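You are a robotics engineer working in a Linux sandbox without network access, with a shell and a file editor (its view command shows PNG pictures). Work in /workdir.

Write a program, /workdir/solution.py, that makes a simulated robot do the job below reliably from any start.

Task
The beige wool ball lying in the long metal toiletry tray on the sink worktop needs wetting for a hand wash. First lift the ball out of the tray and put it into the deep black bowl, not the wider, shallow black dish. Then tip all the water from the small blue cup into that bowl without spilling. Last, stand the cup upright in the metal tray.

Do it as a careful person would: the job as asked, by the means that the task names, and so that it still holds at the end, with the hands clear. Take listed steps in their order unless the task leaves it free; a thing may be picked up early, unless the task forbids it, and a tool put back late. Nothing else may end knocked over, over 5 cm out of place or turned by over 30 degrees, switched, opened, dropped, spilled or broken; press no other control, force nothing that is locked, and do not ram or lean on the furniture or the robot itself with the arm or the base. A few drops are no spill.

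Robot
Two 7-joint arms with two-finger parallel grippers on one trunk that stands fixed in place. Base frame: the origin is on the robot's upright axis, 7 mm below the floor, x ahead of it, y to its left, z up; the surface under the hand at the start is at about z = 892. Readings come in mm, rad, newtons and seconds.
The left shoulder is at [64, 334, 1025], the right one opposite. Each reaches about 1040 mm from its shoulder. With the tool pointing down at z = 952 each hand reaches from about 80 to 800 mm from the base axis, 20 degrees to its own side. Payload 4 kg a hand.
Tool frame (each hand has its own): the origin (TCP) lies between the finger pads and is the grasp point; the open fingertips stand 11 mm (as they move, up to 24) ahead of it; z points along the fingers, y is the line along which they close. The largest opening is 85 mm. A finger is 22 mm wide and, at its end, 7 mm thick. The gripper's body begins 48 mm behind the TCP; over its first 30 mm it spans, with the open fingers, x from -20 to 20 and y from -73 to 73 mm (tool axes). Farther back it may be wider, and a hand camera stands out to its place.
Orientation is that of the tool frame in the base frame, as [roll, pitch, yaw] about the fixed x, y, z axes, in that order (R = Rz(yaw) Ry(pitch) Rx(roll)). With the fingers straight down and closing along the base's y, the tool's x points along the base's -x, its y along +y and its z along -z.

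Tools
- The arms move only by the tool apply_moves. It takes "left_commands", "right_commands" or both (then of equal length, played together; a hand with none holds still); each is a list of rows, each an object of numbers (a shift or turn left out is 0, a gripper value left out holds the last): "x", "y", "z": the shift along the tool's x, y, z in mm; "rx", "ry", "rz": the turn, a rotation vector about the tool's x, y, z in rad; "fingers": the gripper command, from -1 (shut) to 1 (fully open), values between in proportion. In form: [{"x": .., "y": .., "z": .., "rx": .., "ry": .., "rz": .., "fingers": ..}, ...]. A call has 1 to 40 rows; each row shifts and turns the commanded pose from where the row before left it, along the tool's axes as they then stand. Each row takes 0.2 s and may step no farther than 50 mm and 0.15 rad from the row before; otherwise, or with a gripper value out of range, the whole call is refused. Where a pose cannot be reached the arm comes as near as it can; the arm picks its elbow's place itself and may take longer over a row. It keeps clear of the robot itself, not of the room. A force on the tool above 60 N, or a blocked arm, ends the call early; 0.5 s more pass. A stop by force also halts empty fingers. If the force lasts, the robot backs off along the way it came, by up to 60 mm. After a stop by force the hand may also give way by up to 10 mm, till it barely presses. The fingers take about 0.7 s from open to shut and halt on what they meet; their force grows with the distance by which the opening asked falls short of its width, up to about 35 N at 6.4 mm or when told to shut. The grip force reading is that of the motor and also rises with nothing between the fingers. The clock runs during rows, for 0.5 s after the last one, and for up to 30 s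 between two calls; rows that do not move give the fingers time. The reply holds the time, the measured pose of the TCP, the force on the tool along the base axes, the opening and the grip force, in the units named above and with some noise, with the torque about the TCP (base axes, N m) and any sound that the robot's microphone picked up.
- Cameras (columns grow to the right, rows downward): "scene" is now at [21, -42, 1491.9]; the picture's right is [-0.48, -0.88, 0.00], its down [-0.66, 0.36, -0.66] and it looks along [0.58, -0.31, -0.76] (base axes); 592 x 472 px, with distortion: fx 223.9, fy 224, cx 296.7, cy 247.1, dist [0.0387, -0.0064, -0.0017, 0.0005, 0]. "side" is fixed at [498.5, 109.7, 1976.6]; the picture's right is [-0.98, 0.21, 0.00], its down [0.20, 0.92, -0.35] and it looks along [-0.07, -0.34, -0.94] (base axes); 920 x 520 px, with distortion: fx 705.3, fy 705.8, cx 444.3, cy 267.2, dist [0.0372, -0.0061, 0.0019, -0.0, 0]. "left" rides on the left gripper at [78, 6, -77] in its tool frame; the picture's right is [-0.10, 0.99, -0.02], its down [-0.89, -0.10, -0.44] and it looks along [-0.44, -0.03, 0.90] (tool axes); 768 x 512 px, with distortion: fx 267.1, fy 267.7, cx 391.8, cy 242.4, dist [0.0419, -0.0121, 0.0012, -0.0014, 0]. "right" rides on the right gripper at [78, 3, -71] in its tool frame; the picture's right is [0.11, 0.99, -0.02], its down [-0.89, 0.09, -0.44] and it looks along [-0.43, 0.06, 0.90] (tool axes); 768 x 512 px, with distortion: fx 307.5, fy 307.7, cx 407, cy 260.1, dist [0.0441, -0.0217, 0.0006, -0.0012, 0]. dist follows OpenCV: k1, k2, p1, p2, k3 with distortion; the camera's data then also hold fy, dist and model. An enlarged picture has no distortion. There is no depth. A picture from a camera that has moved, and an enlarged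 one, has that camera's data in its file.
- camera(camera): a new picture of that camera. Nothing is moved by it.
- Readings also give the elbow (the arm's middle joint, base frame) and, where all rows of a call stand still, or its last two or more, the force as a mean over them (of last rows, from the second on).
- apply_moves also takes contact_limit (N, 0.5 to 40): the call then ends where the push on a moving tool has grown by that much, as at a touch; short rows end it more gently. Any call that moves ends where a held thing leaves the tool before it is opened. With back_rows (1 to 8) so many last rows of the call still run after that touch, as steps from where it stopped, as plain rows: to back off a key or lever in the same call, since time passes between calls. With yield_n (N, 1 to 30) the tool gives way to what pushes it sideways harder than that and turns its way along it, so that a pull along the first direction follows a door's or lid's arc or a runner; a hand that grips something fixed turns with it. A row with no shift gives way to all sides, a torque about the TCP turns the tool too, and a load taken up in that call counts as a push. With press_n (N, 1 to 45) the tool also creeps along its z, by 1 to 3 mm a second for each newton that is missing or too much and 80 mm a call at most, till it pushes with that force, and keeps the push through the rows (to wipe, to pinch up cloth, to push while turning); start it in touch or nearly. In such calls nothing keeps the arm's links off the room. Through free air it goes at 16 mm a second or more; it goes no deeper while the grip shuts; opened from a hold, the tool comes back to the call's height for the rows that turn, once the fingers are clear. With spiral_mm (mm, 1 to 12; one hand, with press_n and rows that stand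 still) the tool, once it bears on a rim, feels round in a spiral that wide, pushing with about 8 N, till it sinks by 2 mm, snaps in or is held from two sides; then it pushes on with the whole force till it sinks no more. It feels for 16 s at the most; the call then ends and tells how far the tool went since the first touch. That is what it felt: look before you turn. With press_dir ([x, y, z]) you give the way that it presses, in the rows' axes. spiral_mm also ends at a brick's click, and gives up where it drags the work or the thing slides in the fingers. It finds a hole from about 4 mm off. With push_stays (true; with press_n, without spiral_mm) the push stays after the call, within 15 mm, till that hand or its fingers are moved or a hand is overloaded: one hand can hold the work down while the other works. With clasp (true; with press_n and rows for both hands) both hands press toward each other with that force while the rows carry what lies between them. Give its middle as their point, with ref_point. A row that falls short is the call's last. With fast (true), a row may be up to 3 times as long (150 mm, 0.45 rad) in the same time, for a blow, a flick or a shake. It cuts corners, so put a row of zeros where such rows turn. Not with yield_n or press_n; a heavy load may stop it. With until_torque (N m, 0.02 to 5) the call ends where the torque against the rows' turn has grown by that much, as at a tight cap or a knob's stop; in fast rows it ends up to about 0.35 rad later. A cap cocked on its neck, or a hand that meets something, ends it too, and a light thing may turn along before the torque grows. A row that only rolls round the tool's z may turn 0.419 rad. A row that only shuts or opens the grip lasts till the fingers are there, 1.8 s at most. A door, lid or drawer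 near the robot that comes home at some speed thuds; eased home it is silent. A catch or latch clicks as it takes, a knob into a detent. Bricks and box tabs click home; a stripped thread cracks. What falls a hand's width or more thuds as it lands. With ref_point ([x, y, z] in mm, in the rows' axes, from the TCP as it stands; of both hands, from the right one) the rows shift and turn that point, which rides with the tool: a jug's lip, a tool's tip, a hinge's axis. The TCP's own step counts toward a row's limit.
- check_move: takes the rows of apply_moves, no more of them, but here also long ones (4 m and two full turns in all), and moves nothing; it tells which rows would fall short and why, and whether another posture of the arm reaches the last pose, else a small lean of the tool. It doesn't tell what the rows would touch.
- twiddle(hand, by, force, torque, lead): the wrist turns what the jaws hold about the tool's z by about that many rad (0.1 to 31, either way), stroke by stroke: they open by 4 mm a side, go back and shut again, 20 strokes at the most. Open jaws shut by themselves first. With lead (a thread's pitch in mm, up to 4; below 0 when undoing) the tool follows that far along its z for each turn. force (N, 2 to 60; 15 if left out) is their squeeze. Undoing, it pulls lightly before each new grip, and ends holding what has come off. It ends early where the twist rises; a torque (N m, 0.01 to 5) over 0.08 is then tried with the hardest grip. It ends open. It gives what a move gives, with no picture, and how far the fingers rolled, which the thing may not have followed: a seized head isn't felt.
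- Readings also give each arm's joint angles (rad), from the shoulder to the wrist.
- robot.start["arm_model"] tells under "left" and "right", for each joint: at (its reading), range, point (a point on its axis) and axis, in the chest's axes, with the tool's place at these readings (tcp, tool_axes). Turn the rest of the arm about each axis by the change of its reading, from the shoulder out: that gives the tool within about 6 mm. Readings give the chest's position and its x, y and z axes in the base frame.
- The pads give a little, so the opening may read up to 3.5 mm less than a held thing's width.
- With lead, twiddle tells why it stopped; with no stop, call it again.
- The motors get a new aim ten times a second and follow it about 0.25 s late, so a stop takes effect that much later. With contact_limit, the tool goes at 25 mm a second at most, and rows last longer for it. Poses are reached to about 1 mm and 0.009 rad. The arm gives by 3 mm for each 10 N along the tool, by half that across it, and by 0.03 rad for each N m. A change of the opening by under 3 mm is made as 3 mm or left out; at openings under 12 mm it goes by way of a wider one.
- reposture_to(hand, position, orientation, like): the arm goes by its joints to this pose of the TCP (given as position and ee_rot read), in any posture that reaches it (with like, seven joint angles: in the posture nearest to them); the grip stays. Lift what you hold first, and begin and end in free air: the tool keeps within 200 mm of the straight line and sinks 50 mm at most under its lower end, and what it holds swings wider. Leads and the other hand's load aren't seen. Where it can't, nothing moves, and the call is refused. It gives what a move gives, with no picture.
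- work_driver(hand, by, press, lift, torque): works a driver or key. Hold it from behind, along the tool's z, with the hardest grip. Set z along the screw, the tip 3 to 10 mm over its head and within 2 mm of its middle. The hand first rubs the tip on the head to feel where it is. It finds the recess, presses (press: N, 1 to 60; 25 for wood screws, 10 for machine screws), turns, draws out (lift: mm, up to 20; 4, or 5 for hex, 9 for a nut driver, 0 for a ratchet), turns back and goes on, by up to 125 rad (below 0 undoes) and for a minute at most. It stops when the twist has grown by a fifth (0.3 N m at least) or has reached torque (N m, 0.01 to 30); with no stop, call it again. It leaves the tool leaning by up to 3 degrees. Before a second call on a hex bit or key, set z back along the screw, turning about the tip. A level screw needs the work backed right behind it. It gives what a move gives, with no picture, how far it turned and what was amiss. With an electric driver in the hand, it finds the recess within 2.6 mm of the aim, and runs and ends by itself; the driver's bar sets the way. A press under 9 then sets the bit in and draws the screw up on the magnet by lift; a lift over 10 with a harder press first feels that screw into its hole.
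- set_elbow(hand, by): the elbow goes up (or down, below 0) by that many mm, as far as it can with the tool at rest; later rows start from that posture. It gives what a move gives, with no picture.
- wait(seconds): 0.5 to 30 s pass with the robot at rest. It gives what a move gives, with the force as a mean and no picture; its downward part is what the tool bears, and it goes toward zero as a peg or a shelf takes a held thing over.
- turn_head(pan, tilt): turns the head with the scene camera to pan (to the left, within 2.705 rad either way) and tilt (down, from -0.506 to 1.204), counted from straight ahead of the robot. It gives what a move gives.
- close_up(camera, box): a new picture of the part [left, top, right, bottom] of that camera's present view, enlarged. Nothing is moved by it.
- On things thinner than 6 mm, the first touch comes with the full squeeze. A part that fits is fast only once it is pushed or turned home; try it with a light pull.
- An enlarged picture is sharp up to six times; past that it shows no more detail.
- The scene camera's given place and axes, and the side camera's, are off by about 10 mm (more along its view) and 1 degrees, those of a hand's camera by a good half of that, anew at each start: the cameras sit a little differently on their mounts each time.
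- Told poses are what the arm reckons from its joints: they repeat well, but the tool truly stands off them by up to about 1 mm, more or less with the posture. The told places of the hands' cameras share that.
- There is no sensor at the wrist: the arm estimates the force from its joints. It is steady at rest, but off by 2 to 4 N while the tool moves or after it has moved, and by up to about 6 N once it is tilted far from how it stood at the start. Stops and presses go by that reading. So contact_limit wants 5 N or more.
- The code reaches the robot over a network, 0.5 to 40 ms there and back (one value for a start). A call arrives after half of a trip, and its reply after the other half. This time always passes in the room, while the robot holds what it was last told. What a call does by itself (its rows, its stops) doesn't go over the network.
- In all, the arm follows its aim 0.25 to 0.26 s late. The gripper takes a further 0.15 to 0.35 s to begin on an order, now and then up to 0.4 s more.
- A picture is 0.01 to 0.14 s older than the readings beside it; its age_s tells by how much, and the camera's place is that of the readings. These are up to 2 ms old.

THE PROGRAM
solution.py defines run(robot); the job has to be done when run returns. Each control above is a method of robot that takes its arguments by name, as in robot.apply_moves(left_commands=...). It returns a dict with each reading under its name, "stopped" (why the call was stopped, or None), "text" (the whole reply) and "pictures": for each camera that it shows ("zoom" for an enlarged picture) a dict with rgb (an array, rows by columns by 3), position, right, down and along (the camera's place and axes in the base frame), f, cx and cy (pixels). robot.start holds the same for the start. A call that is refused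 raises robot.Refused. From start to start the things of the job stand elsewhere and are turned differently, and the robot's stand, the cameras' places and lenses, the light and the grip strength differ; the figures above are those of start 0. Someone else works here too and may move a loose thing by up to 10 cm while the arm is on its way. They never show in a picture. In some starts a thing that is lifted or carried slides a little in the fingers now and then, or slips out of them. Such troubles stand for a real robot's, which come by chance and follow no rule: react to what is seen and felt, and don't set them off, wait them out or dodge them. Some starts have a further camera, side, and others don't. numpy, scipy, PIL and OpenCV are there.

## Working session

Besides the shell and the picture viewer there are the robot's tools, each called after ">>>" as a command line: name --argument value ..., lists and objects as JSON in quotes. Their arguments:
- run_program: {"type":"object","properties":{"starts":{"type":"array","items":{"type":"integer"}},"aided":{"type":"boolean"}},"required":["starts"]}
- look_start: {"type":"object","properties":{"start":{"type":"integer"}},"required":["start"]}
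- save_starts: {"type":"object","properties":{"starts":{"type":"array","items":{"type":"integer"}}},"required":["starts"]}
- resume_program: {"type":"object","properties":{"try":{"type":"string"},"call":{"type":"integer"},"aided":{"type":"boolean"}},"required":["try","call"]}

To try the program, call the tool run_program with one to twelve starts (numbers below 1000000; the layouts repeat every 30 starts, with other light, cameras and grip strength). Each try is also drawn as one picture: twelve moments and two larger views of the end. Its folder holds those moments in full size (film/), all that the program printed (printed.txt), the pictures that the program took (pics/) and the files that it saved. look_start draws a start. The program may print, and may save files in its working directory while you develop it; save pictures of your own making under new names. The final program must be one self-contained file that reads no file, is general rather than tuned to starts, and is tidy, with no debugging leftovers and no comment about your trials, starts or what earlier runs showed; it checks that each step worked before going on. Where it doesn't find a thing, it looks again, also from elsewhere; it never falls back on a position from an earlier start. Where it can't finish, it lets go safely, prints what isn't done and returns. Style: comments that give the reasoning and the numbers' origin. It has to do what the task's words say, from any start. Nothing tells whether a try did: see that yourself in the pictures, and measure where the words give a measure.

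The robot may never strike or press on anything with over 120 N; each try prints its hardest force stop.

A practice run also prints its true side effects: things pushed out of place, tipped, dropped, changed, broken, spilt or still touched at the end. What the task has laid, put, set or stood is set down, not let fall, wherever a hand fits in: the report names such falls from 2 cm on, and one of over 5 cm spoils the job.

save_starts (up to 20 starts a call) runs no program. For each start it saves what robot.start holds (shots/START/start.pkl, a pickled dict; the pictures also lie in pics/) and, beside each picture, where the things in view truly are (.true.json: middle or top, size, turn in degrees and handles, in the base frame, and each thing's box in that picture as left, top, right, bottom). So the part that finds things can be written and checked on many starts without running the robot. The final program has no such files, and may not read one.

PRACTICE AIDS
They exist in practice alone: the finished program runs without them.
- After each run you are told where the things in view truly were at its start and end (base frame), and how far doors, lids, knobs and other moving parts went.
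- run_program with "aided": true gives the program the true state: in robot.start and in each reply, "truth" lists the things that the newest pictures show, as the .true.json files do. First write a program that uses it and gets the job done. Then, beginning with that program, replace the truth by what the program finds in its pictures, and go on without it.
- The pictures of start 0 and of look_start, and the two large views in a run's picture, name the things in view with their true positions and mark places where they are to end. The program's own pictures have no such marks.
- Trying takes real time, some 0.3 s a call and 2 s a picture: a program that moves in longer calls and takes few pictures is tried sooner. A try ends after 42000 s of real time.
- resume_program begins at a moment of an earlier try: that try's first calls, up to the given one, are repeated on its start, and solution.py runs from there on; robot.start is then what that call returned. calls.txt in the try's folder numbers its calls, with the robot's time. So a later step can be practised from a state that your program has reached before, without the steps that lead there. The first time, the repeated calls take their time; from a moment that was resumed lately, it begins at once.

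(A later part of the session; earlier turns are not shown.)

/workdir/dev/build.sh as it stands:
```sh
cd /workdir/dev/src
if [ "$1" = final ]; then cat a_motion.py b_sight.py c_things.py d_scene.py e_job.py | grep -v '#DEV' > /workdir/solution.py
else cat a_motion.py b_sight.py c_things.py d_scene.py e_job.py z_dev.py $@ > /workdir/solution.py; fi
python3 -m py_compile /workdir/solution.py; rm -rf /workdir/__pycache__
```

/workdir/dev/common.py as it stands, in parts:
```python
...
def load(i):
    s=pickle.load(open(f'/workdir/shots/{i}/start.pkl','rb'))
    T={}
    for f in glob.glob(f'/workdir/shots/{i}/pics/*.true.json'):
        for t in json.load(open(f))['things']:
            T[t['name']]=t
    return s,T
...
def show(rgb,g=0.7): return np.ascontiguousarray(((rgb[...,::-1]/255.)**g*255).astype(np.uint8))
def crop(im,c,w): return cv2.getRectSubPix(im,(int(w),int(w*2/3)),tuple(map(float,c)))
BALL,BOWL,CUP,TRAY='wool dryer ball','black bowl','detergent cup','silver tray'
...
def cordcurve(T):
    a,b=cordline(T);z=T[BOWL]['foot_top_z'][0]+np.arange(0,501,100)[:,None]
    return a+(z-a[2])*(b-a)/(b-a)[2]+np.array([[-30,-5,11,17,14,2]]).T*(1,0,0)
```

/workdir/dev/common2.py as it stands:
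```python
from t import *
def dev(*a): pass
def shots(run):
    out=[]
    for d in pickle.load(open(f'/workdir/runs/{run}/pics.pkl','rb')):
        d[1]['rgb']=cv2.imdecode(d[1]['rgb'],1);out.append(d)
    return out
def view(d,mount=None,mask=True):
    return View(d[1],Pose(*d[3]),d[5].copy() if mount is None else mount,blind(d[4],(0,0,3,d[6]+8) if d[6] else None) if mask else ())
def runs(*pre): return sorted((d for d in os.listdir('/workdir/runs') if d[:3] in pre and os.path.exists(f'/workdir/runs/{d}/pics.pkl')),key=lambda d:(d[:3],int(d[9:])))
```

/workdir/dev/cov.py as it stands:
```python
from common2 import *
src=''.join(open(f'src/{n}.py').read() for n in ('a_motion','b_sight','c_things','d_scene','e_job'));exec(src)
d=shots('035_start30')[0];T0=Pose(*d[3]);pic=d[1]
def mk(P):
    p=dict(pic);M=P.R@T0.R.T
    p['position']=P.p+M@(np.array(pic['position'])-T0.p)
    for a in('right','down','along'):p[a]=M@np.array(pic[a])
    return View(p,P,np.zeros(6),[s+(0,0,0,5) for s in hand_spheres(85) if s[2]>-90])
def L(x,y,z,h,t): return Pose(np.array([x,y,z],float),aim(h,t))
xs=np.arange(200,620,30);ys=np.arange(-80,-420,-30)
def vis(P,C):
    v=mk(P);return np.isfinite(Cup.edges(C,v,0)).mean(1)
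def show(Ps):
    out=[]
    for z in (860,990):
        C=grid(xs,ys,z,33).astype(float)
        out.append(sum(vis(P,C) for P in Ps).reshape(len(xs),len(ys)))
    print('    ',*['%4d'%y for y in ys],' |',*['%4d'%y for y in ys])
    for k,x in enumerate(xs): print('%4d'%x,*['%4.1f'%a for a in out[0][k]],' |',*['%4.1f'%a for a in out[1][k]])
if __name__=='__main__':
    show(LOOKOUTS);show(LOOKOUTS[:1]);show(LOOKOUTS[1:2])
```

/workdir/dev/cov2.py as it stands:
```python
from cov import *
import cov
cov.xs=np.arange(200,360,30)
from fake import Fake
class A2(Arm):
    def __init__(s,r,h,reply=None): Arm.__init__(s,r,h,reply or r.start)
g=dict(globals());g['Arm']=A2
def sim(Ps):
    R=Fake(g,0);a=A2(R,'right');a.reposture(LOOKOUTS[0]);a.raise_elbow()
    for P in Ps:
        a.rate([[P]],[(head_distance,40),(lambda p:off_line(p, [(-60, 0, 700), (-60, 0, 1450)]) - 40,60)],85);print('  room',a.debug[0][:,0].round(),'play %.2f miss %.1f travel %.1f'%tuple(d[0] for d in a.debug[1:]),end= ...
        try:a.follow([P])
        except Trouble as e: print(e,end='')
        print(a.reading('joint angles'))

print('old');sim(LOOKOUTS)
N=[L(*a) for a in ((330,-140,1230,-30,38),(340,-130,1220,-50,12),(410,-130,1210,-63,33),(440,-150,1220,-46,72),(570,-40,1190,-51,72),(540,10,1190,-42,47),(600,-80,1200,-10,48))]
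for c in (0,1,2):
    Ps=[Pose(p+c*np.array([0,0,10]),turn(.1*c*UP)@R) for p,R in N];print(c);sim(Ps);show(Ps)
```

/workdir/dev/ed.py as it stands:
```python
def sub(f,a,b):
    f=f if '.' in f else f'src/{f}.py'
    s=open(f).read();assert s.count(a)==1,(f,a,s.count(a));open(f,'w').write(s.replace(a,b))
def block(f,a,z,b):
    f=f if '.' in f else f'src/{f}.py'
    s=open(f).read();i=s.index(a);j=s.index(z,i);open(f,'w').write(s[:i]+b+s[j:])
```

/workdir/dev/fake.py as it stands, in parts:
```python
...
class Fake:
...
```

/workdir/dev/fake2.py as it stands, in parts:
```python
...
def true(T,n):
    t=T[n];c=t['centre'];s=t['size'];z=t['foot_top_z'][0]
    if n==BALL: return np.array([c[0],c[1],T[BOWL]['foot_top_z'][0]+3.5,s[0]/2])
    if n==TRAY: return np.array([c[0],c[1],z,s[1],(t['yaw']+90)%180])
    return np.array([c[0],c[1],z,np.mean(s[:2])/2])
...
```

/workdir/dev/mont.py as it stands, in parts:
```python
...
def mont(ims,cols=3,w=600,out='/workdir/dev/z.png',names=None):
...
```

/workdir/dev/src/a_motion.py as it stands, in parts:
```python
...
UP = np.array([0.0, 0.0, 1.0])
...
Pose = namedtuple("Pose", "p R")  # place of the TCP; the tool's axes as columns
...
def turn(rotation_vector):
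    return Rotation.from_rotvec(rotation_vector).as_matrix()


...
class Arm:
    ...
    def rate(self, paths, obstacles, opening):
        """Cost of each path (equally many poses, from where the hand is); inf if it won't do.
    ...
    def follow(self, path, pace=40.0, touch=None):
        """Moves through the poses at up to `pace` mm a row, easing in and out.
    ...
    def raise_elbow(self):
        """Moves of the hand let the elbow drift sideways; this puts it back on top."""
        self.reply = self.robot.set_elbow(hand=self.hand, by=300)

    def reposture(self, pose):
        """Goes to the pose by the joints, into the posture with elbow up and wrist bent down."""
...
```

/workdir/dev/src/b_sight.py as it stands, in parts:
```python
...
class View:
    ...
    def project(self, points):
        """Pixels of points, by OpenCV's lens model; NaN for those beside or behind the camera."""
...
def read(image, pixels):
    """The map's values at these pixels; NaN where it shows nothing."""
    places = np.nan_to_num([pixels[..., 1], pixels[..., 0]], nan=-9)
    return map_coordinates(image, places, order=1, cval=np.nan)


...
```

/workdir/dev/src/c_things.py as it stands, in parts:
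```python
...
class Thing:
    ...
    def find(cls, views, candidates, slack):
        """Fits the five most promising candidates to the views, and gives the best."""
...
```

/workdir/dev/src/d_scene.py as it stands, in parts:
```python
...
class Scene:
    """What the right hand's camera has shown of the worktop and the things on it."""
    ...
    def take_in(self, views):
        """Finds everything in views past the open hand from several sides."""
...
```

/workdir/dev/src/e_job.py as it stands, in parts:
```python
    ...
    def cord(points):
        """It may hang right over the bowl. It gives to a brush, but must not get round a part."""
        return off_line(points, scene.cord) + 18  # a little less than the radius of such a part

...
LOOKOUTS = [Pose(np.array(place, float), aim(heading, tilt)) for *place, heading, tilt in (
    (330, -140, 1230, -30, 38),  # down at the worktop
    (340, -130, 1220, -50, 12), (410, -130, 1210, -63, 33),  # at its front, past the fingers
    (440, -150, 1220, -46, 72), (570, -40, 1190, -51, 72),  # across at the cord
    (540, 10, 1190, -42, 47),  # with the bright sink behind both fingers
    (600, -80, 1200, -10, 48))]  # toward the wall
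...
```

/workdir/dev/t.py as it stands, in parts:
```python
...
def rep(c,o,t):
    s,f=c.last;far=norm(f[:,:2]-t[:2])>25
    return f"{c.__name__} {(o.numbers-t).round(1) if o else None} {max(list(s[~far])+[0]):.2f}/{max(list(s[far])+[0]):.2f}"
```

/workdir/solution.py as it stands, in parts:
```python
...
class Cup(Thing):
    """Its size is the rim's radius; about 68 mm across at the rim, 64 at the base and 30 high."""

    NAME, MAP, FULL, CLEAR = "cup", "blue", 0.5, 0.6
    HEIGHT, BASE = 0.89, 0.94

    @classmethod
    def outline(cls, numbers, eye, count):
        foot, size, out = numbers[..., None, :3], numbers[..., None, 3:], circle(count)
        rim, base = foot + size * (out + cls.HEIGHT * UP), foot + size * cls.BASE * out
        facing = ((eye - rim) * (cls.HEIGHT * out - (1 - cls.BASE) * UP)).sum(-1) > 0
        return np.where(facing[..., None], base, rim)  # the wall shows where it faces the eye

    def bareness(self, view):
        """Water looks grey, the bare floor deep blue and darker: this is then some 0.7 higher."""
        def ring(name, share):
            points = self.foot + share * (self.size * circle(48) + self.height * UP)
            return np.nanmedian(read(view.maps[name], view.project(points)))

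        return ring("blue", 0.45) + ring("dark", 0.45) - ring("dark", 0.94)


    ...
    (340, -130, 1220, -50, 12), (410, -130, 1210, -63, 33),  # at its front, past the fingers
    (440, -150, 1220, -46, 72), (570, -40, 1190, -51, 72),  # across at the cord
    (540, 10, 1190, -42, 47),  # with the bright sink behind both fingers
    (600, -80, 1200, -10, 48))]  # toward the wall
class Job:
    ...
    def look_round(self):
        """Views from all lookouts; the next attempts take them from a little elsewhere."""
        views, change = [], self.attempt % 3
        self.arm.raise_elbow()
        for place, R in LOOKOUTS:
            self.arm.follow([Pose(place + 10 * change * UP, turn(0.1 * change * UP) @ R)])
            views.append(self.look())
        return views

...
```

View /workdir/runs/036_start42/film.png

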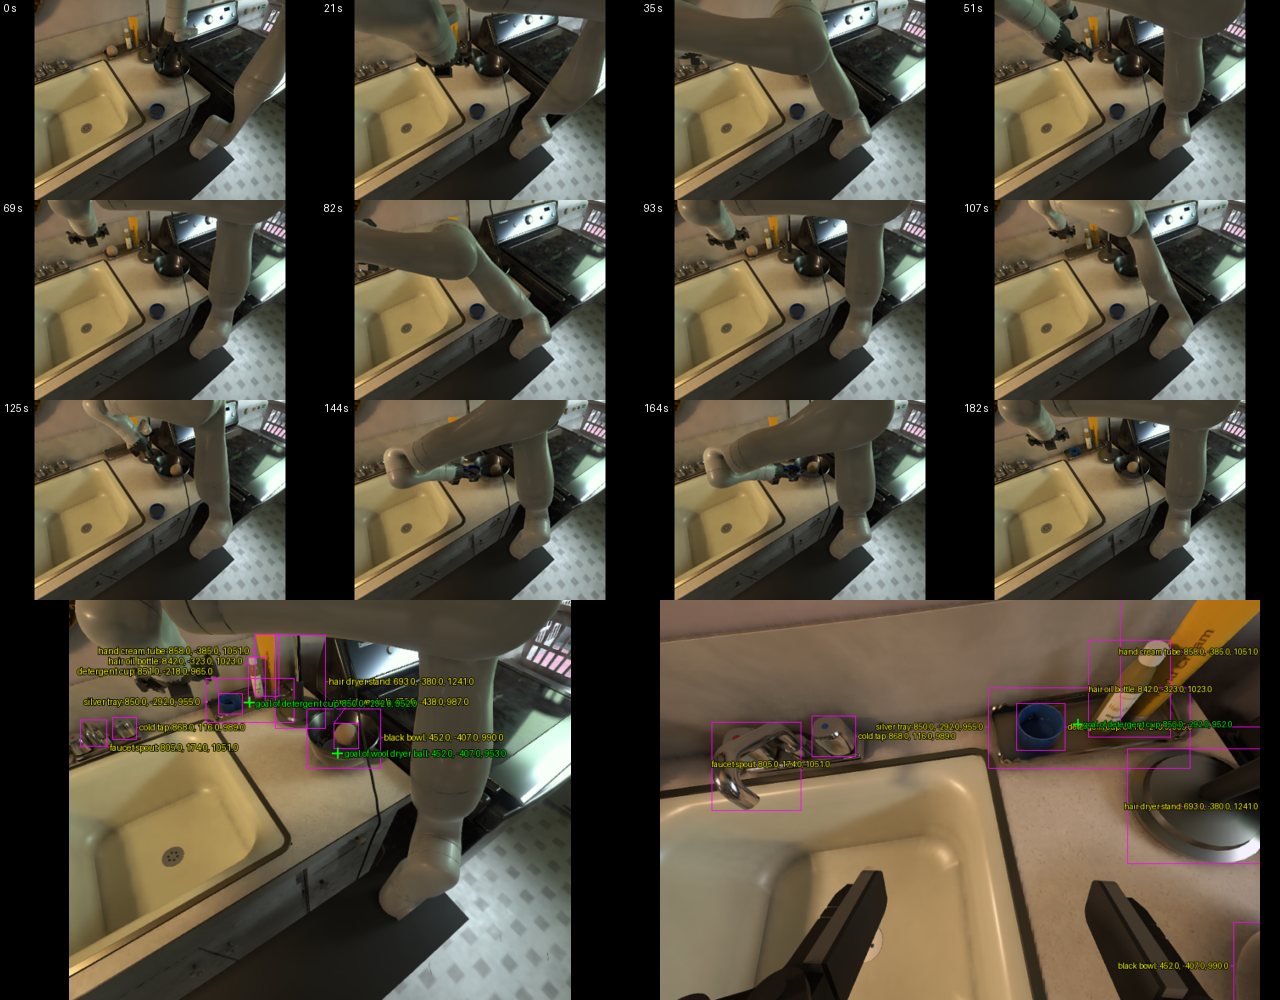

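```bash
cd /workdir/dev; grep -n "def cordcurve" -A8 common.py; cat > c20.py <<'E'
from common2 import *
for run in runs(*sys.argv[1:]):
    D=shots(run);L=[d for d in D if 'survey' in d[0]];n=7 if run>='036' else 6
    st,T=load(int(run[9:])%30)
    for k in range(0,len(L),n):
        S=Scene();V=[view(d,S.mount) for d in L[k:k+n]];S.take_in(V)
        c=cordcurve(T);e=[(p-[np.interp(p[2],c[:,2],c[:,j]) for j in range(3)])[:2].round() for p in S.cord[1:4]]
        print(run,k,*e,'|',*[rep(C,getattr(S,C.NAME),np.r_[true(T,N)]).split(']')[1] for C,N in((Cup,CUP),(Bowl,BOWL),(Ball,BALL))],flush=True)
E
(OMP_NUM_THREADS=1 python3 c20.py 036 > o1.txt 2>&1 & OMP_NUM_THREADS=1 python3 c20.py 027 > o2.txt 2>&1; wait); cat o1.txt o2.txt; python3 - <<'E'
from common2 import *
ims=[];names=[]
for run in runs('036','034'):
    d=shots(run)[-1];v=view(d);c=v.project(np.array(d[2][CUP]['centre']));ims.append(crop(show(d[1]['rgb']),c,60));names.append(run)
d=shots('036_start74')[15];ims.append(show(d[1]['rgb']));names.append('74')
mont(ims,4,450,names=names)
E
```

```text
28:def cordcurve(T):
29-    a,b=cordline(T);z=T[BOWL]['foot_top_z'][0]+np.arange(0,501,100)[:,None]
30-    return a+(z-a[2])*(b-a)/(b-a)[2]+np.array([[-30,-5,11,17,14,2]]).T*(1,0,0)
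036_start42 0 [-3.  5.] [-16.  29.] [-26.  52.] |  0.88/0.40  0.60/0.22  0.93/0.39
036_start42 7 [-8. 13.] [-9. 16.] [-9. 18.] |  0.83/0.41  0.62/0.25  0.91/0.36
036_start42 14 [-7. 12.] [-8. 17.] [-7. 21.] |  0.85/0.40  0.61/0.31  0.90/0.40
036_start60 0 [1. 3.] [ 7. -8.] [ 12. -19.] |  0.89/0.32  0.90/0.30  0.99/0.44
036_start60 7 [2. 0.] [ 1. -2.] [ 2. -3.] |  0.82/0.30  0.90/0.30  0.98/0.45
036_start60 14 [0. 3.] [1. 2.] [0. 1.] |  0.83/0.28  0.92/0.00  1.00/0.43
036_start68 0 [-3.  4.] [-9. 10.] [-12.  15.] |  0.92/0.30  0.72/0.26  0.88/0.43
036_start68 7 [3. 0.] [ 3. -2.] [ 5. -5.] |  0.93/0.28  0.75/0.20  0.92/0.40
036_start68 14 [ 4. -2.] [ 3. -2.] [ 3. -3.] |  0.93/0.27  0.78/0.23  0.88/0.44
036_start70 0 [ 4. -0.] [-17.  26.] [-33.  53.] |  0.91/0.22  0.78/0.33  0.96/0.47
036_start70 7 [0. 3.] [-19.  29.] [-34.  56.] |  0.90/0.32  0.78/0.31  0.96/0.49
036_start70 14 [4. 0.] [ 3. -2.] [ 2. -4.] |  0.92/0.30  0.78/0.30  0.97/0.50
036_start74 0 [-6. 11.] [-12.  21.] [-17.  32.] |  0.75/0.42  0.89/0.30  0.95/0.46
036_start74 7 [-0.  3.] [ 2. -1.] [ 3. -5.] |  0.73/0.39  0.88/0.29  0.92/0.56
036_start74 14 [0. 4.] [2. 1.] [ 3. -2.] |  0.74/0.39  0.86/0.31  0.94/0.48
027_start4 0 [ 6. -6.] [ 1. -2.] [-1.  2.] |  0.94/0.36  0.94/0.29  1.00/0.45
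027_start5 0 [ 1. -0.] [ 2. -1.] [ 2. -2.] |  0.94/0.33  0.88/0.28  1.00/0.52
027_start7 0 [3. 3.] [3. 3.] [2. 3.] |  0.90/0.36  0.90/0.25  0.95/0.51
027_start9 0 [-19.  56.] [-37.  75.] [-50.  95.] |  0.93/0.41  0.71/0.22  0.78/0.49
027_start11 0 [-0.  5.] [ 1. -0.] [ 1. -6.] |  0.91/0.33  0.87/0.31  0.82/0.49
027_start14 0 [2. 6.] [4. 2.] [ 5. -2.] |  0.70/0.37  0.89/0.29  0.99/0.49
027_start16 0 [0. 4.] [-2.  8.] [-6. 13.] |  0.91/0.43  0.89/0.26  0.82/0.46
027_start17 0 [0. 6.] [1. 2.] [ 2. -2.] |  0.90/0.00  0.86/0.00  0.92/0.61
027_start30 0 [-0.  3.] [-1.  5.] [-1.  6.] |  0.80/0.44  0.92/0.32  0.80/0.46
027_start32 0 [1. 3.] [1. 1.] [ 3. -1.] |  0.91/0.23  0.78/0.25  0.79/0.50
```

View /workdir/dev/z.png

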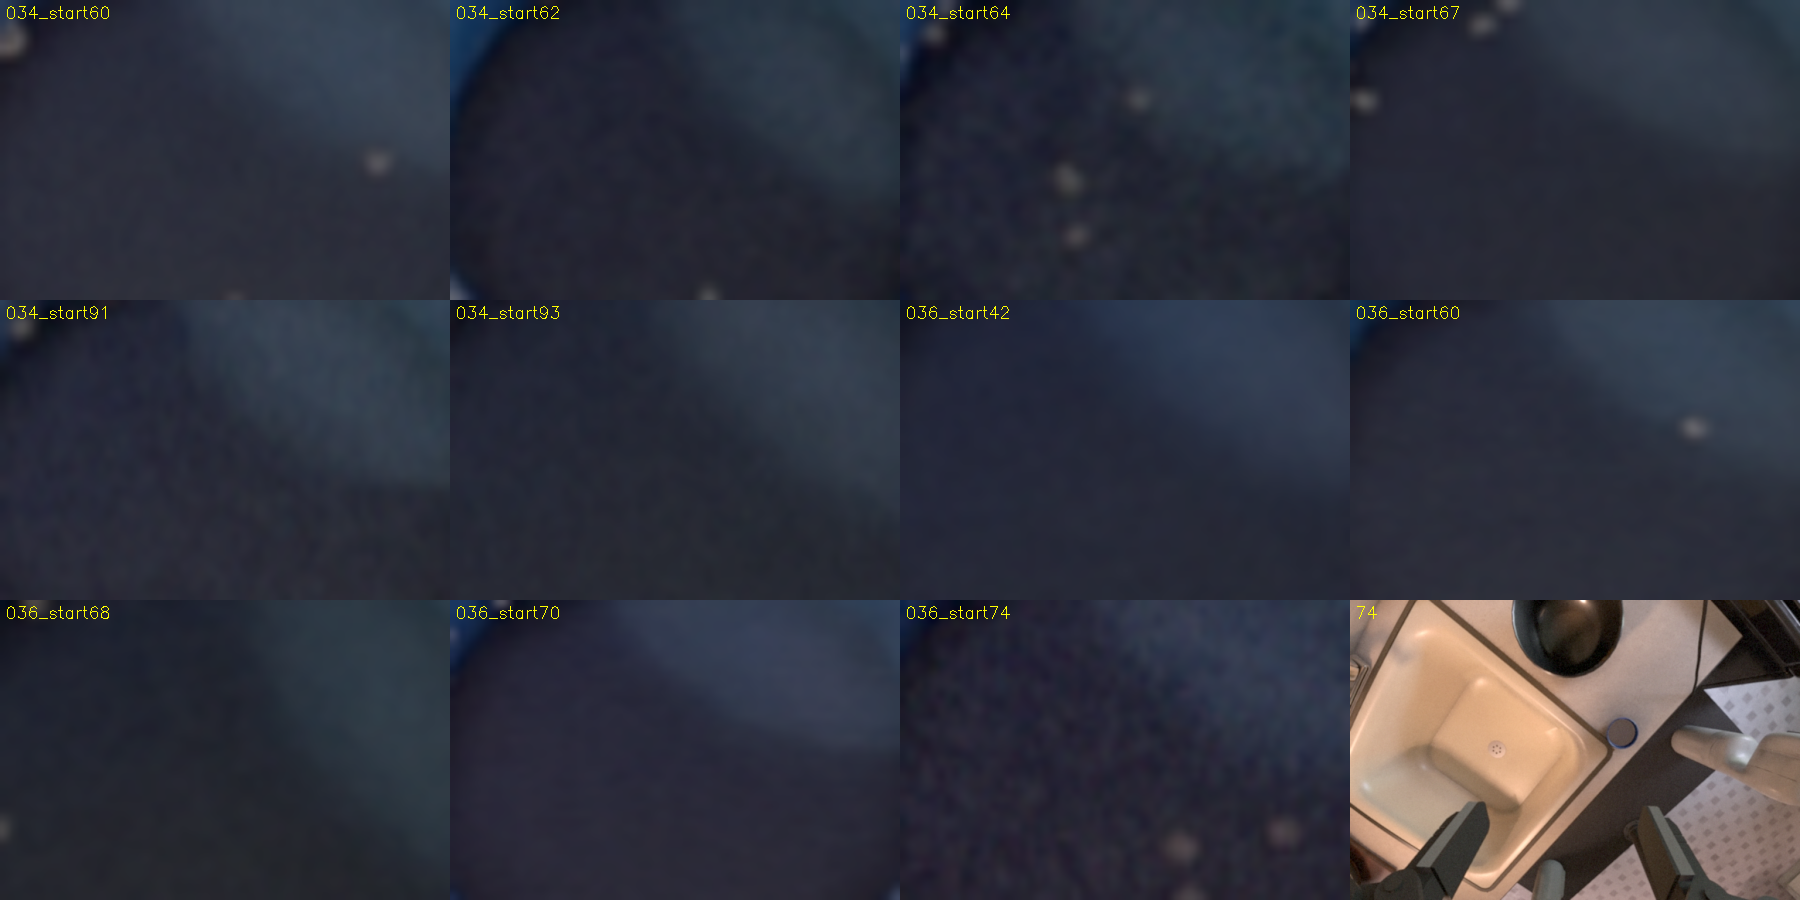

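```bash
cd /workdir/dev; python3 - <<'E'
from common2 import *
ims=[];names=[]
for run in runs('036','034'):
    D=shots(run);d=D[-1];v=view(d);c=v.project(np.array(d[2][CUP]['centre']));ims.append(crop(show(d[1]['rgb']),c,240));names.append(run)
d=[d for d in D if d[0].startswith('pour.pick_up')][1];v=view(d);ims.append(crop(show(d[1]['rgb']),v.project(np.array(d[2][CUP]['centre'])),300));names.append('74 full')
mont(ims,4,450,names=names)
E
grep -h "track cup" ../runs/02[7-9]*/log.txt ../runs/03*/log.txt | sed 's/\[[^]]*\]//g' | awk '{print $4,$6,$8}' | sort -k2 -n | head -8;echo; grep -h "track cup" ../runs/02[7-9]*/log.txt ../runs/03[0156]*/log.txt | sed 's/\[[^]]*\]//g' | awk '{print $4,$6,$8}' | sort -k3 -n | tail -5; ls ../runs/036_start42/film
```

```text
0.09 0.50 0.50
0.54 0.54 0.21
0.54 0.54 0.30
0.01 0.55 0.55
0.55 0.55 0.19
0.57 0.57 0.22
0.57 0.57 0.25
0.58 0.58 0.24

0.93 0.93 0.31
0.97 0.97 0.33
0.98 0.98 0.35
0.99 0.99 0.35
0.99 0.99 0.35
00_0s.png
01_21s.png
02_35s.png
03_51s.png
04_69s.png
05_82s.png
06_93s.png
07_107s.png
08_125s.png
09_144s.png
10_164s.png
11_182s.png
```

View /workdir/dev/z.png

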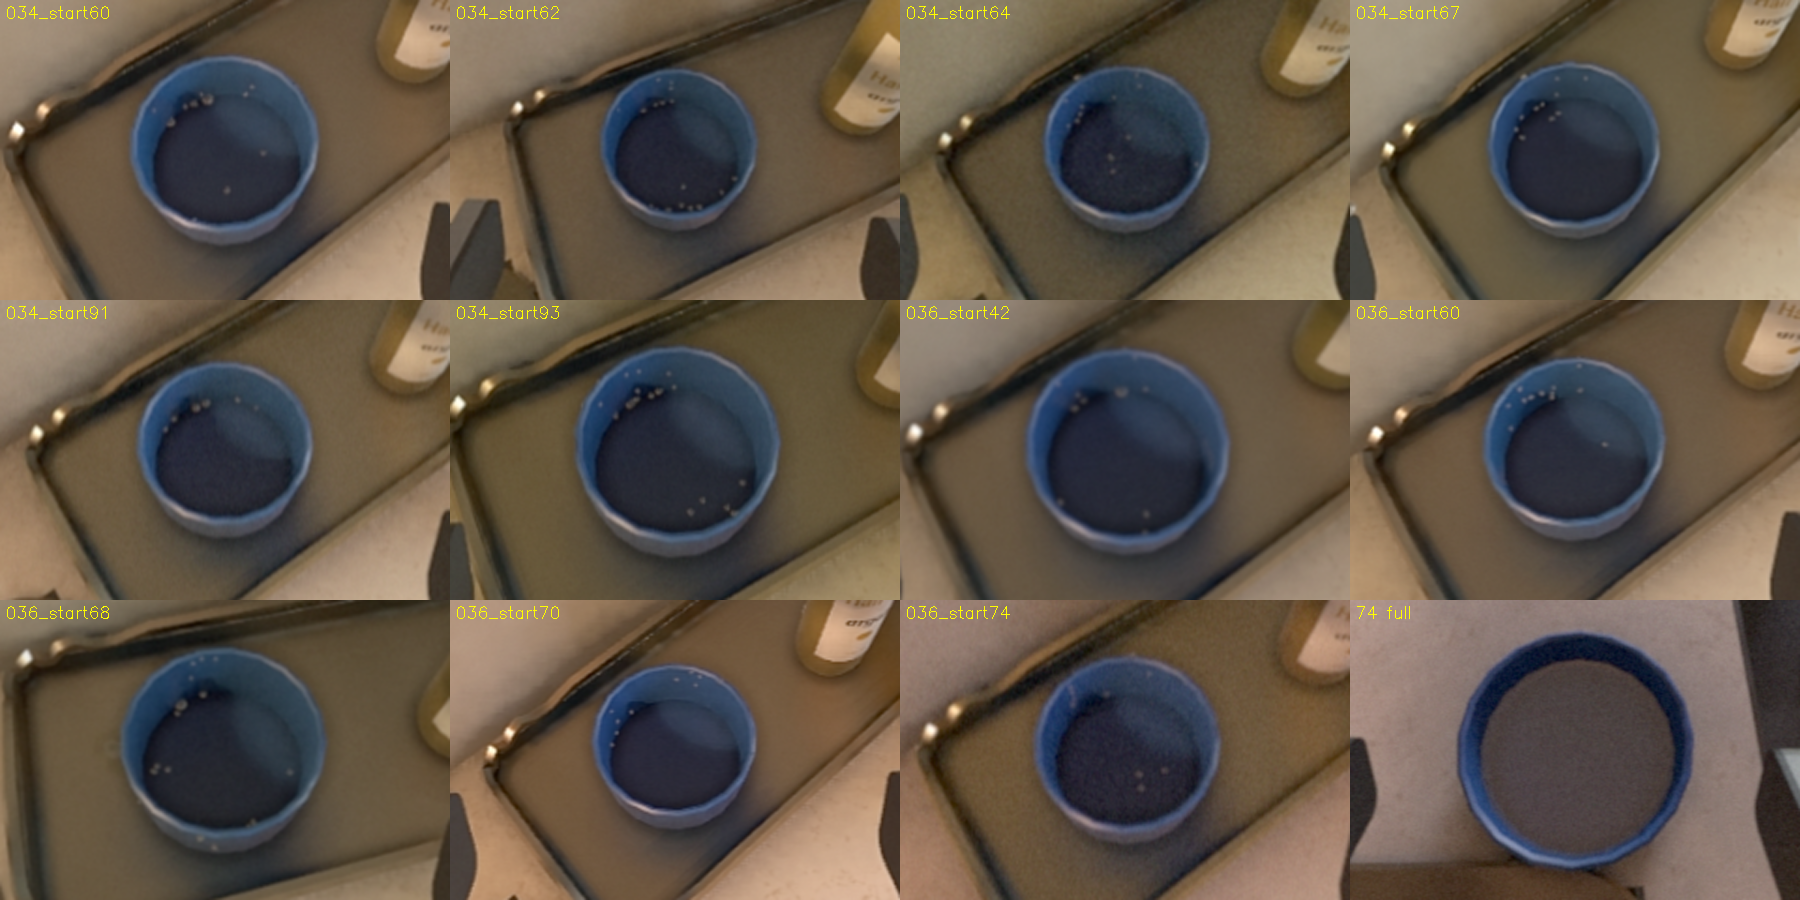

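```bash
cd /workdir/dev; python3 - <<'E'
from common2 import *
import re
ims=[];names=[]
for run in runs('027','028','029','030','031','032','033','034','036'):
    L=open(f'../runs/{run}/log.txt').read().split('\n')
    for a,b in zip(L,L[1:]):
        m=re.search(r'track cup stayed ([\d.]+) .* moved ([\d.]+)',b)
        if m and float(m[2])<.66:
            print(run,a[:60],m[1],m[2],b[b.find('false'):])
            if len(ims)<9:
                d=shots(run)[int(a.split()[0])];ims.append(show(d[1]['rgb']));names.append(f'{run} {a.split()[1]} {m[2]}')
mont(ims,3,600,names=names)
E
```

```text
031_start61   track tray stayed 0.79 [0.7 1.3 0.  0.  1.8] moved 0.79 [0 0.58 0.58 false 0.24 err [ 1.8 -1.   0.9]Traceback (most recent call last):
  File "<stdin>", line 11, in <module>
ValueError: invalid literal for int() with base 10: 'track'
```

View /workdir/dev/z.png

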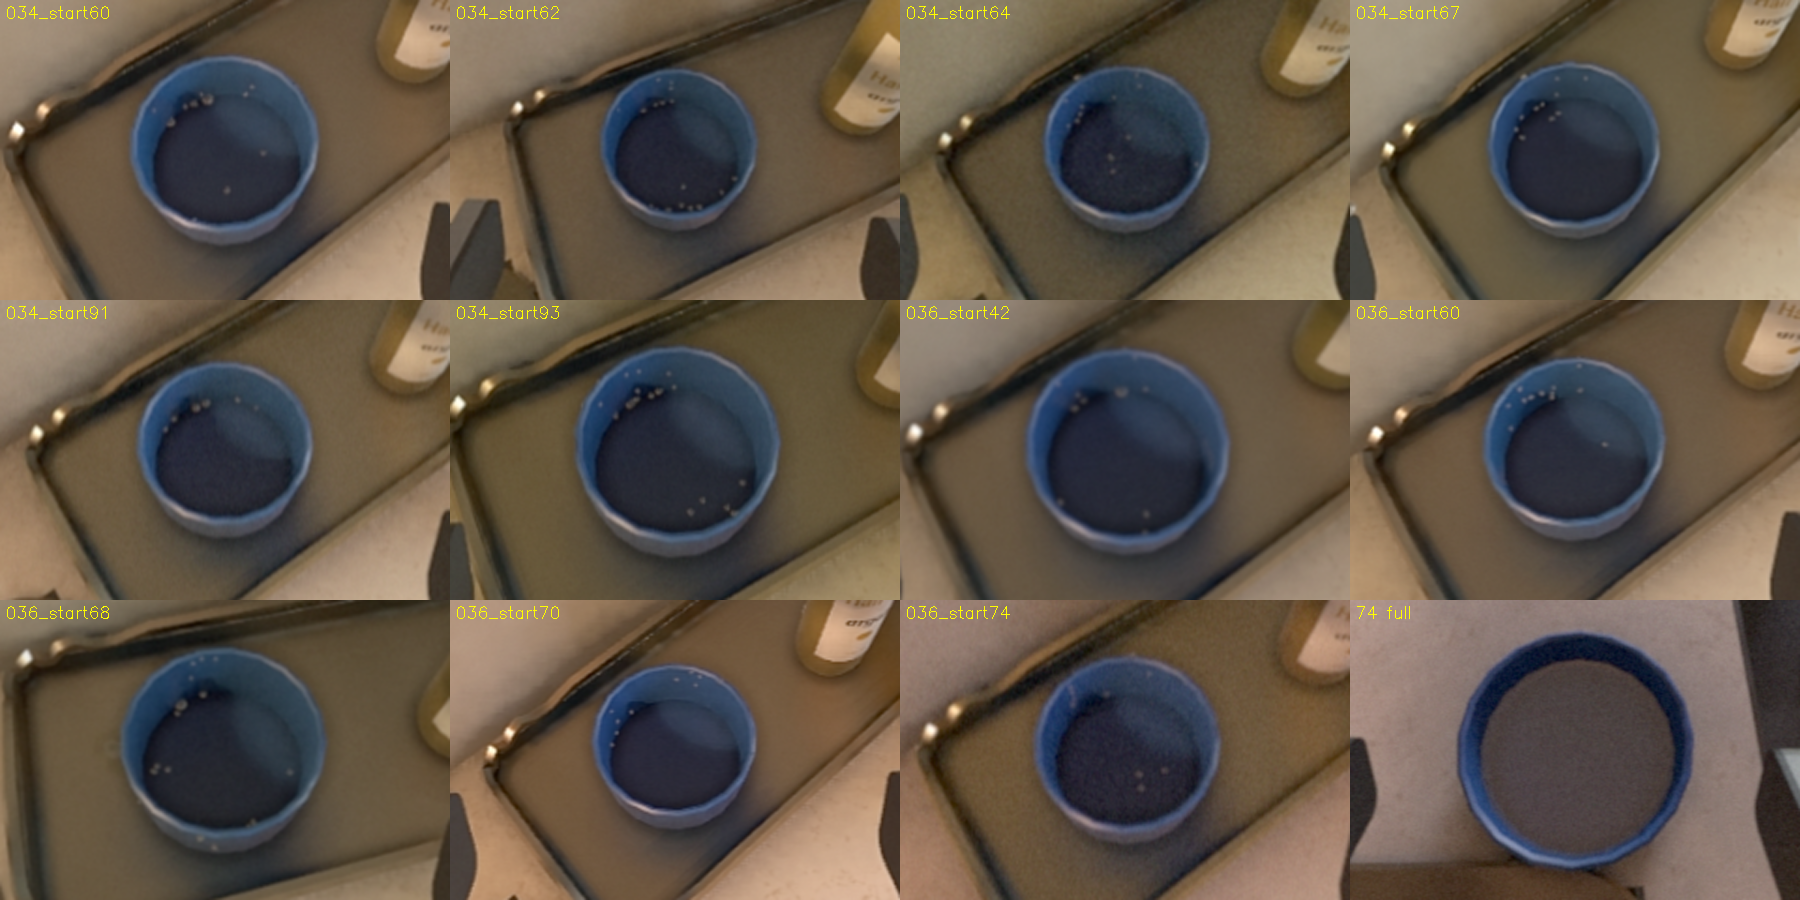

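```bash
cd /workdir/dev; python3 - <<'E'
from common2 import *
import re
for run in runs('027','028','029','030','031','032','033','034','036'):
    for b in open(f'../runs/{run}/log.txt'):
        if b[0].isdigit(): a=b
        m=re.search(r'track cup stayed ([\d.]+) .* moved ([\d.]+)',b)
        if m and float(m[2])<.8: print(run,a.split()[:2],m[1],m[2],b[b.find('false'):].strip())
E
```

```text
027_start4 ['23', 'stand_cup'] 0.78 0.78 false 0.23 err [ 1.9 -2.3 -4.2]
027_start9 ['20', 'stand_cup'] 0.73 0.73 false 0.28 err [ 3.2 -4.  -4.9]
027_start11 ['20', 'stand_cup'] 0.79 0.79 false 0.24 err [ 2.3 -6.3 -4. ]
027_start14 ['11', 'pour.pick_up'] 0.76 0.76 false 0.15 err [-0.8  2.5 -1.1]
027_start14 ['20', 'stand_cup'] 0.79 0.79 false 0.20 err [ 4.   0.8 -4.3]
027_start30 ['20', 'stand_cup'] 0.77 0.77 false 0.24 err [ 1.8 -2.2 -3.6]
027_start32 ['20', 'stand_cup'] 0.78 0.78 false 0.25 err [ 2.  -0.1 -6.9]
031_start61 ['35', 'stand_cup.find_again.look_round'] 0.58 0.58 false 0.24 err [ 1.8 -1.   0.9]
031_start61 ['61', 'stand_cup.find_again.look_round'] 0.71 0.71 false 0.25 err [ 1.  -0.6  0.9]
031_start61 ['74', 'stand_cup.find_again.look_round'] 0.57 0.57 false 0.25 err [ 1.1 -1.1  0.7]
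031_start70 ['35', 'stand_cup.find_again.look_round'] 0.60 0.60 false 0.22 err [-1.7  1.1  0.4]
031_start70 ['61', 'stand_cup.find_again.look_round'] 0.63 0.63 false 0.18 err [-0.8  0.7  0.9]
031_start70 ['74', 'stand_cup.find_again.look_round'] 0.59 0.59 false 0.19 err [-1.5 -0.1  0.9]
031_start72 ['35', 'stand_cup.find_again.look_round'] 0.54 0.54 false 0.21 err [ 0.1  0.6 -0.2]
031_start72 ['61', 'stand_cup.find_again.look_round'] 0.71 0.71 false 0.17 err [ 0.3  0.4 -0.2]
031_start72 ['74', 'stand_cup.find_again.look_round'] 0.57 0.57 false 0.22 err [ 0.2  0.6 -0.3]
031_start129 ['35', 'stand_cup.find_again.look_round'] 0.78 0.78 false 0.24 err [-0.3 -0.2 -1.1]
031_start129 ['74', 'stand_cup.find_again.look_round'] 0.78 0.78 false 0.24 err [-0.3 -0.2 -0.8]
034_start60 ['16', 'pour.pick_up.approach.approach'] 0.01 0.55 false 0.55
034_start60 ['27', 'pour.find_again.look_round'] 0.55 0.55 false 0.19 err [-3.4 -0.  -2. ]
034_start64 ['28', 'pour.find_again.look_round'] 0.54 0.54 false 0.30 err [ 1.2  0.8 -1.8]
034_start64 ['42', 'stand_cup'] 0.79 0.79 false 0.22 err [ 2.4 -2.8 -5.5]
034_start67 ['13', 'pour.pick_up.approach.approach'] 0.09 0.50 false 0.50
034_start67 ['14', 'pour.find_again'] 0.10 0.73 false 0.73 err [ 1.4 -0.8 -0.7]
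034_start91 ['13', 'pour.pick_up.approach.approach'] 0.03 0.75 false 0.75 err [-0.2 -0.4 -0.3]
034_start91 ['29', 'stand_cup'] 0.79 0.79 false 0.25 err [ 2.8 -2.3 -4.3]
034_start93 ['29', 'stand_cup'] 0.79 0.79 false 0.24 err [ 2.9 -3.8 -5.2]
036_start42 ['27', 'pour.pick_up'] 0.78 0.78 false 0.12 err [-0.5  1.1 -0.9]
036_start42 ['37', 'stand_cup'] 0.73 0.73 false 0.19 err [ 0.4 -3.8 -4.6]
036_start60 ['37', 'stand_cup'] 0.78 0.78 false 0.19 err [ 2.7 -2.3 -3.8]
036_start68 ['37', 'stand_cup'] 0.77 0.77 false 0.23 err [ 4.6 -1.3 -6. ]
```

```bash
cd /workdir/dev; python3 - <<'E'
s=open('cov2.py').read()
s=s[:s.index("print('old')")]+'''
def cv(Ps):
    for i in (10,4,6,9):
        T=load(i)[1];c=cordcurve(T);z=c[0,2]+np.linspace(30,400,24);pts=np.stack([np.interp(z,c[:,2],c[:,j]) for j in range(3)],1)
        print('   cord',i,[int(np.isfinite(read(v.maps['dark'],v.project(pts))).sum()) for v in map(mk,Ps)])
def plays(Ps):
    R=Fake(g,0);a=A2(R,'right');a.reposture(LOOKOUTS[0]);a.raise_elbow();o=[]
    for P in Ps:
        a.rate([[P]],[(head_distance,40)],85);o.append('%.2f/%.0f'%(a.debug[1][0],a.debug[0][0,0]))
        try:a.follow([P])
        except Trouble as e: o.append('!')
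    print('   play',*o)
O=[L(*a) for a in ((330, -140, 1230, -30, 38), (420, -120, 1210, -65, 33),(440, -150, 1220, -50, 72), (570, -30, 1190, -54, 72),(540, 20, 1190, -45, 47),(600, -80, 1200, -10, 48))]
print('old');cv(O);plays(O)
print('now');cv(LOOKOUTS);plays(LOOKOUTS)
print('now 1');cv([Pose(p+10*UP,turn(.1*UP)@R) for p,R in LOOKOUTS])
N=[L(*a) for a in ((330,-140,1230,-30,38),(340,-130,1220,-50,12),(410,-130,1210,-63,33),(440,-150,1220,-46,72),(555,-35,1190,-54,72),(525,15,1190,-45,47),(600,-80,1200,-10,48))]
for c in (0,1,2):
    Ps=[Pose(p+c*np.array([0,-10,10]),turn(.03*c*UP)@R) for p,R in N];print(c);cv(Ps);plays(Ps)
for c in (1,2):
    Ps=[Pose(p+c*np.array([0,-12,8]),R) for p,R in N];print(c,'shift');cv(Ps);plays(Ps)
'''
open('cov3.py','w').write(s)
E
python3 cov3.py
```

```text
old
   cord 10 [13, 13, 15, 15, 2, 0]
   cord 4 [14, 10, 18, 11, 0, 0]
   cord 6 [9, 9, 12, 15, 9, 0]
   cord 9 [10, 7, 13, 0, 0, 0]
   play 0.30/48 0.02/59 0.03/124 0.05/133 0.06/199 0.14/187
now
   cord 10 [13, 8, 13, 15, 12, 0, 0]
   cord 4 [14, 5, 11, 17, 6, 0, 0]
   cord 6 [9, 3, 9, 11, 15, 6, 0]
   cord 9 [10, 4, 8, 12, 0, 0, 0]
   play 0.30/48 0.19/59 0.07/143 0.08/115 0.13/125 0.13/184 0.23/180
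now 1
   cord 10 [13, 9, 14, 15, 0, 0, 0]
   cord 4 [15, 7, 12, 16, 0, 0, 0]
   cord 6 [10, 4, 9, 11, 13, 3, 0]
   cord 9 [11, 5, 9, 12, 0, 0, 0]
0
   cord 10 [13, 8, 13, 15, 18, 6, 0]
   cord 4 [14, 5, 11, 17, 14, 0, 0]
   cord 6 [9, 3, 9, 11, 15, 9, 0]
   cord 9 [10, 4, 8, 12, 0, 0, 0]
   play 0.30/48 0.19/59 0.07/143 0.08/115 0.06/124 0.06/184 0.16/177
1
   cord 10 [13, 8, 14, 14, 18, 7, 0]
   cord 4 [14, 6, 12, 17, 14, 0, 0]
   cord 6 [10, 4, 10, 11, 16, 10, 0]
   cord 9 [11, 5, 9, 12, 0, 0, 0]
   play 0.32/48 0.17/61 0.08/143 0.09/111 0.09/120 0.10/176 0.19/172
2
   cord 10 [12, 9, 15, 12, 18, 8, 0]
   cord 4 [14, 7, 12, 17, 14, 0, 0]
   cord 6 [11, 5, 11, 12, 16, 11, 0]
   cord 9 [10, 6, 9, 12, 0, 0, 0]
   play 0.32/48 0.16/64 0.08/143 0.10/107 0.12/118 0.13/170 0.22/169
1 shift
   cord 10 [14, 8, 14, 14, 19, 9, 0]
   cord 4 [15, 6, 11, 17, 16, 0, 0]
   cord 6 [10, 4, 10, 11, 16, 10, 0]
   cord 9 [11, 5, 8, 13, 0, 0, 0]
   play 0.30/50 0.18/62 0.07/145 0.08/115 0.07/123 0.07/180 0.17/175
2 shift
   cord 10 [13, 9, 15, 12, 20, 11, 0]
   cord 4 [13, 7, 12, 16, 17, 4, 0]
   cord 6 [10, 5, 11, 13, 16, 10, 0]
   cord 9 [10, 6, 9, 12, 0, 0, 0]
   play 0.30/50 0.16/66 0.07/147 0.08/114 0.08/122 0.08/177 0.17/173
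```

```bash
cd /workdir/dev; python3 - <<'E'
from ed import *
sub('e_job',"(570, -40, 1190, -51, 72)","(555, -35, 1190, -54, 72)")
sub('e_job',"(540, 10, 1190, -42, 47)","(525, 15, 1190, -45, 47)")
sub('e_job',"views, change = [], self.attempt % 3","views, shift = [], self.attempt % 3 * np.array([0, -12, 8])")
sub('e_job',"place + 10 * change * UP, turn(0.1 * change * UP) @ R","place + shift, R")
sub('c_things','"cup", "blue", 0.5, 0.6','"cup", "blue", 0.5, 0.55')
E
bash build.sh final; cd ..; wc -l solution.py; awk 'length>100' solution.py; grep -n -i "dev\b\|debug\|INFO\|truth\|pickle\|open(\|trial\|start [0-9]\|earlier run" solution.py; python3 -m pyflakes solution.py 2>&1 | head; python3 -m pycodestyle --max-line-length=100 solution.py 2>&1 | head; python3 - <<'E'
import re
s=open('/workdir/solution.py').read()
print([s[:m.start()].count('\n') for m in re.finditer(r'\n{4,}',s)])
for n in set(re.findall(r'def (\w+)',s))|set(re.findall(r'^([A-Z_]+) =',s,re.M)):
    if len(re.findall(r'\b'+n+r'\b',s))<2: print('unused',n)
E
```

```text
1086 solution.py
python3.13: No module named pyflakes
python3.13: No module named pycodestyle
[267]
unused run
```

```bash
cd /workdir/dev; python3 - <<'E'
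s=open('src/a_motion.py').read().rstrip('\n')+'\n';open('src/a_motion.py','w').write(s)
E
bash build.sh final; sed -n 264,274p ../solution.py; cp ../solution.py final_v1.py; ls ../runs | sed 's/.*start//' | sort -n | uniq | tr '\n' ' '
```

```text
            hand=self.hand, position=pose.p.tolist(),
            orientation=Rotation.from_matrix(pose.R).as_euler("xyz").tolist(),
            like=self.inverse(seed, pose, 40)[0].tolist())
        if self.reply["stopped"]:
            raise Trouble(f"a move was stopped: {self.reply['stopped']}")


# ---------------------------------------------------------------- seeing

class View:
    """A picture of the hand's camera, as maps in which each thing stands out from its ground.
0 1 2 3 4 5 6 7 8 9 10 11 12 13 14 15 16 17 18 19 30 31 32 33 34 35 36 37 38 39 40 41 42 43 44 46 47 49 60 61 62 63 64 65 66 67 68 69 70 72 74 75 78 91 93 96 98 99 126 128 129 156 158 
```

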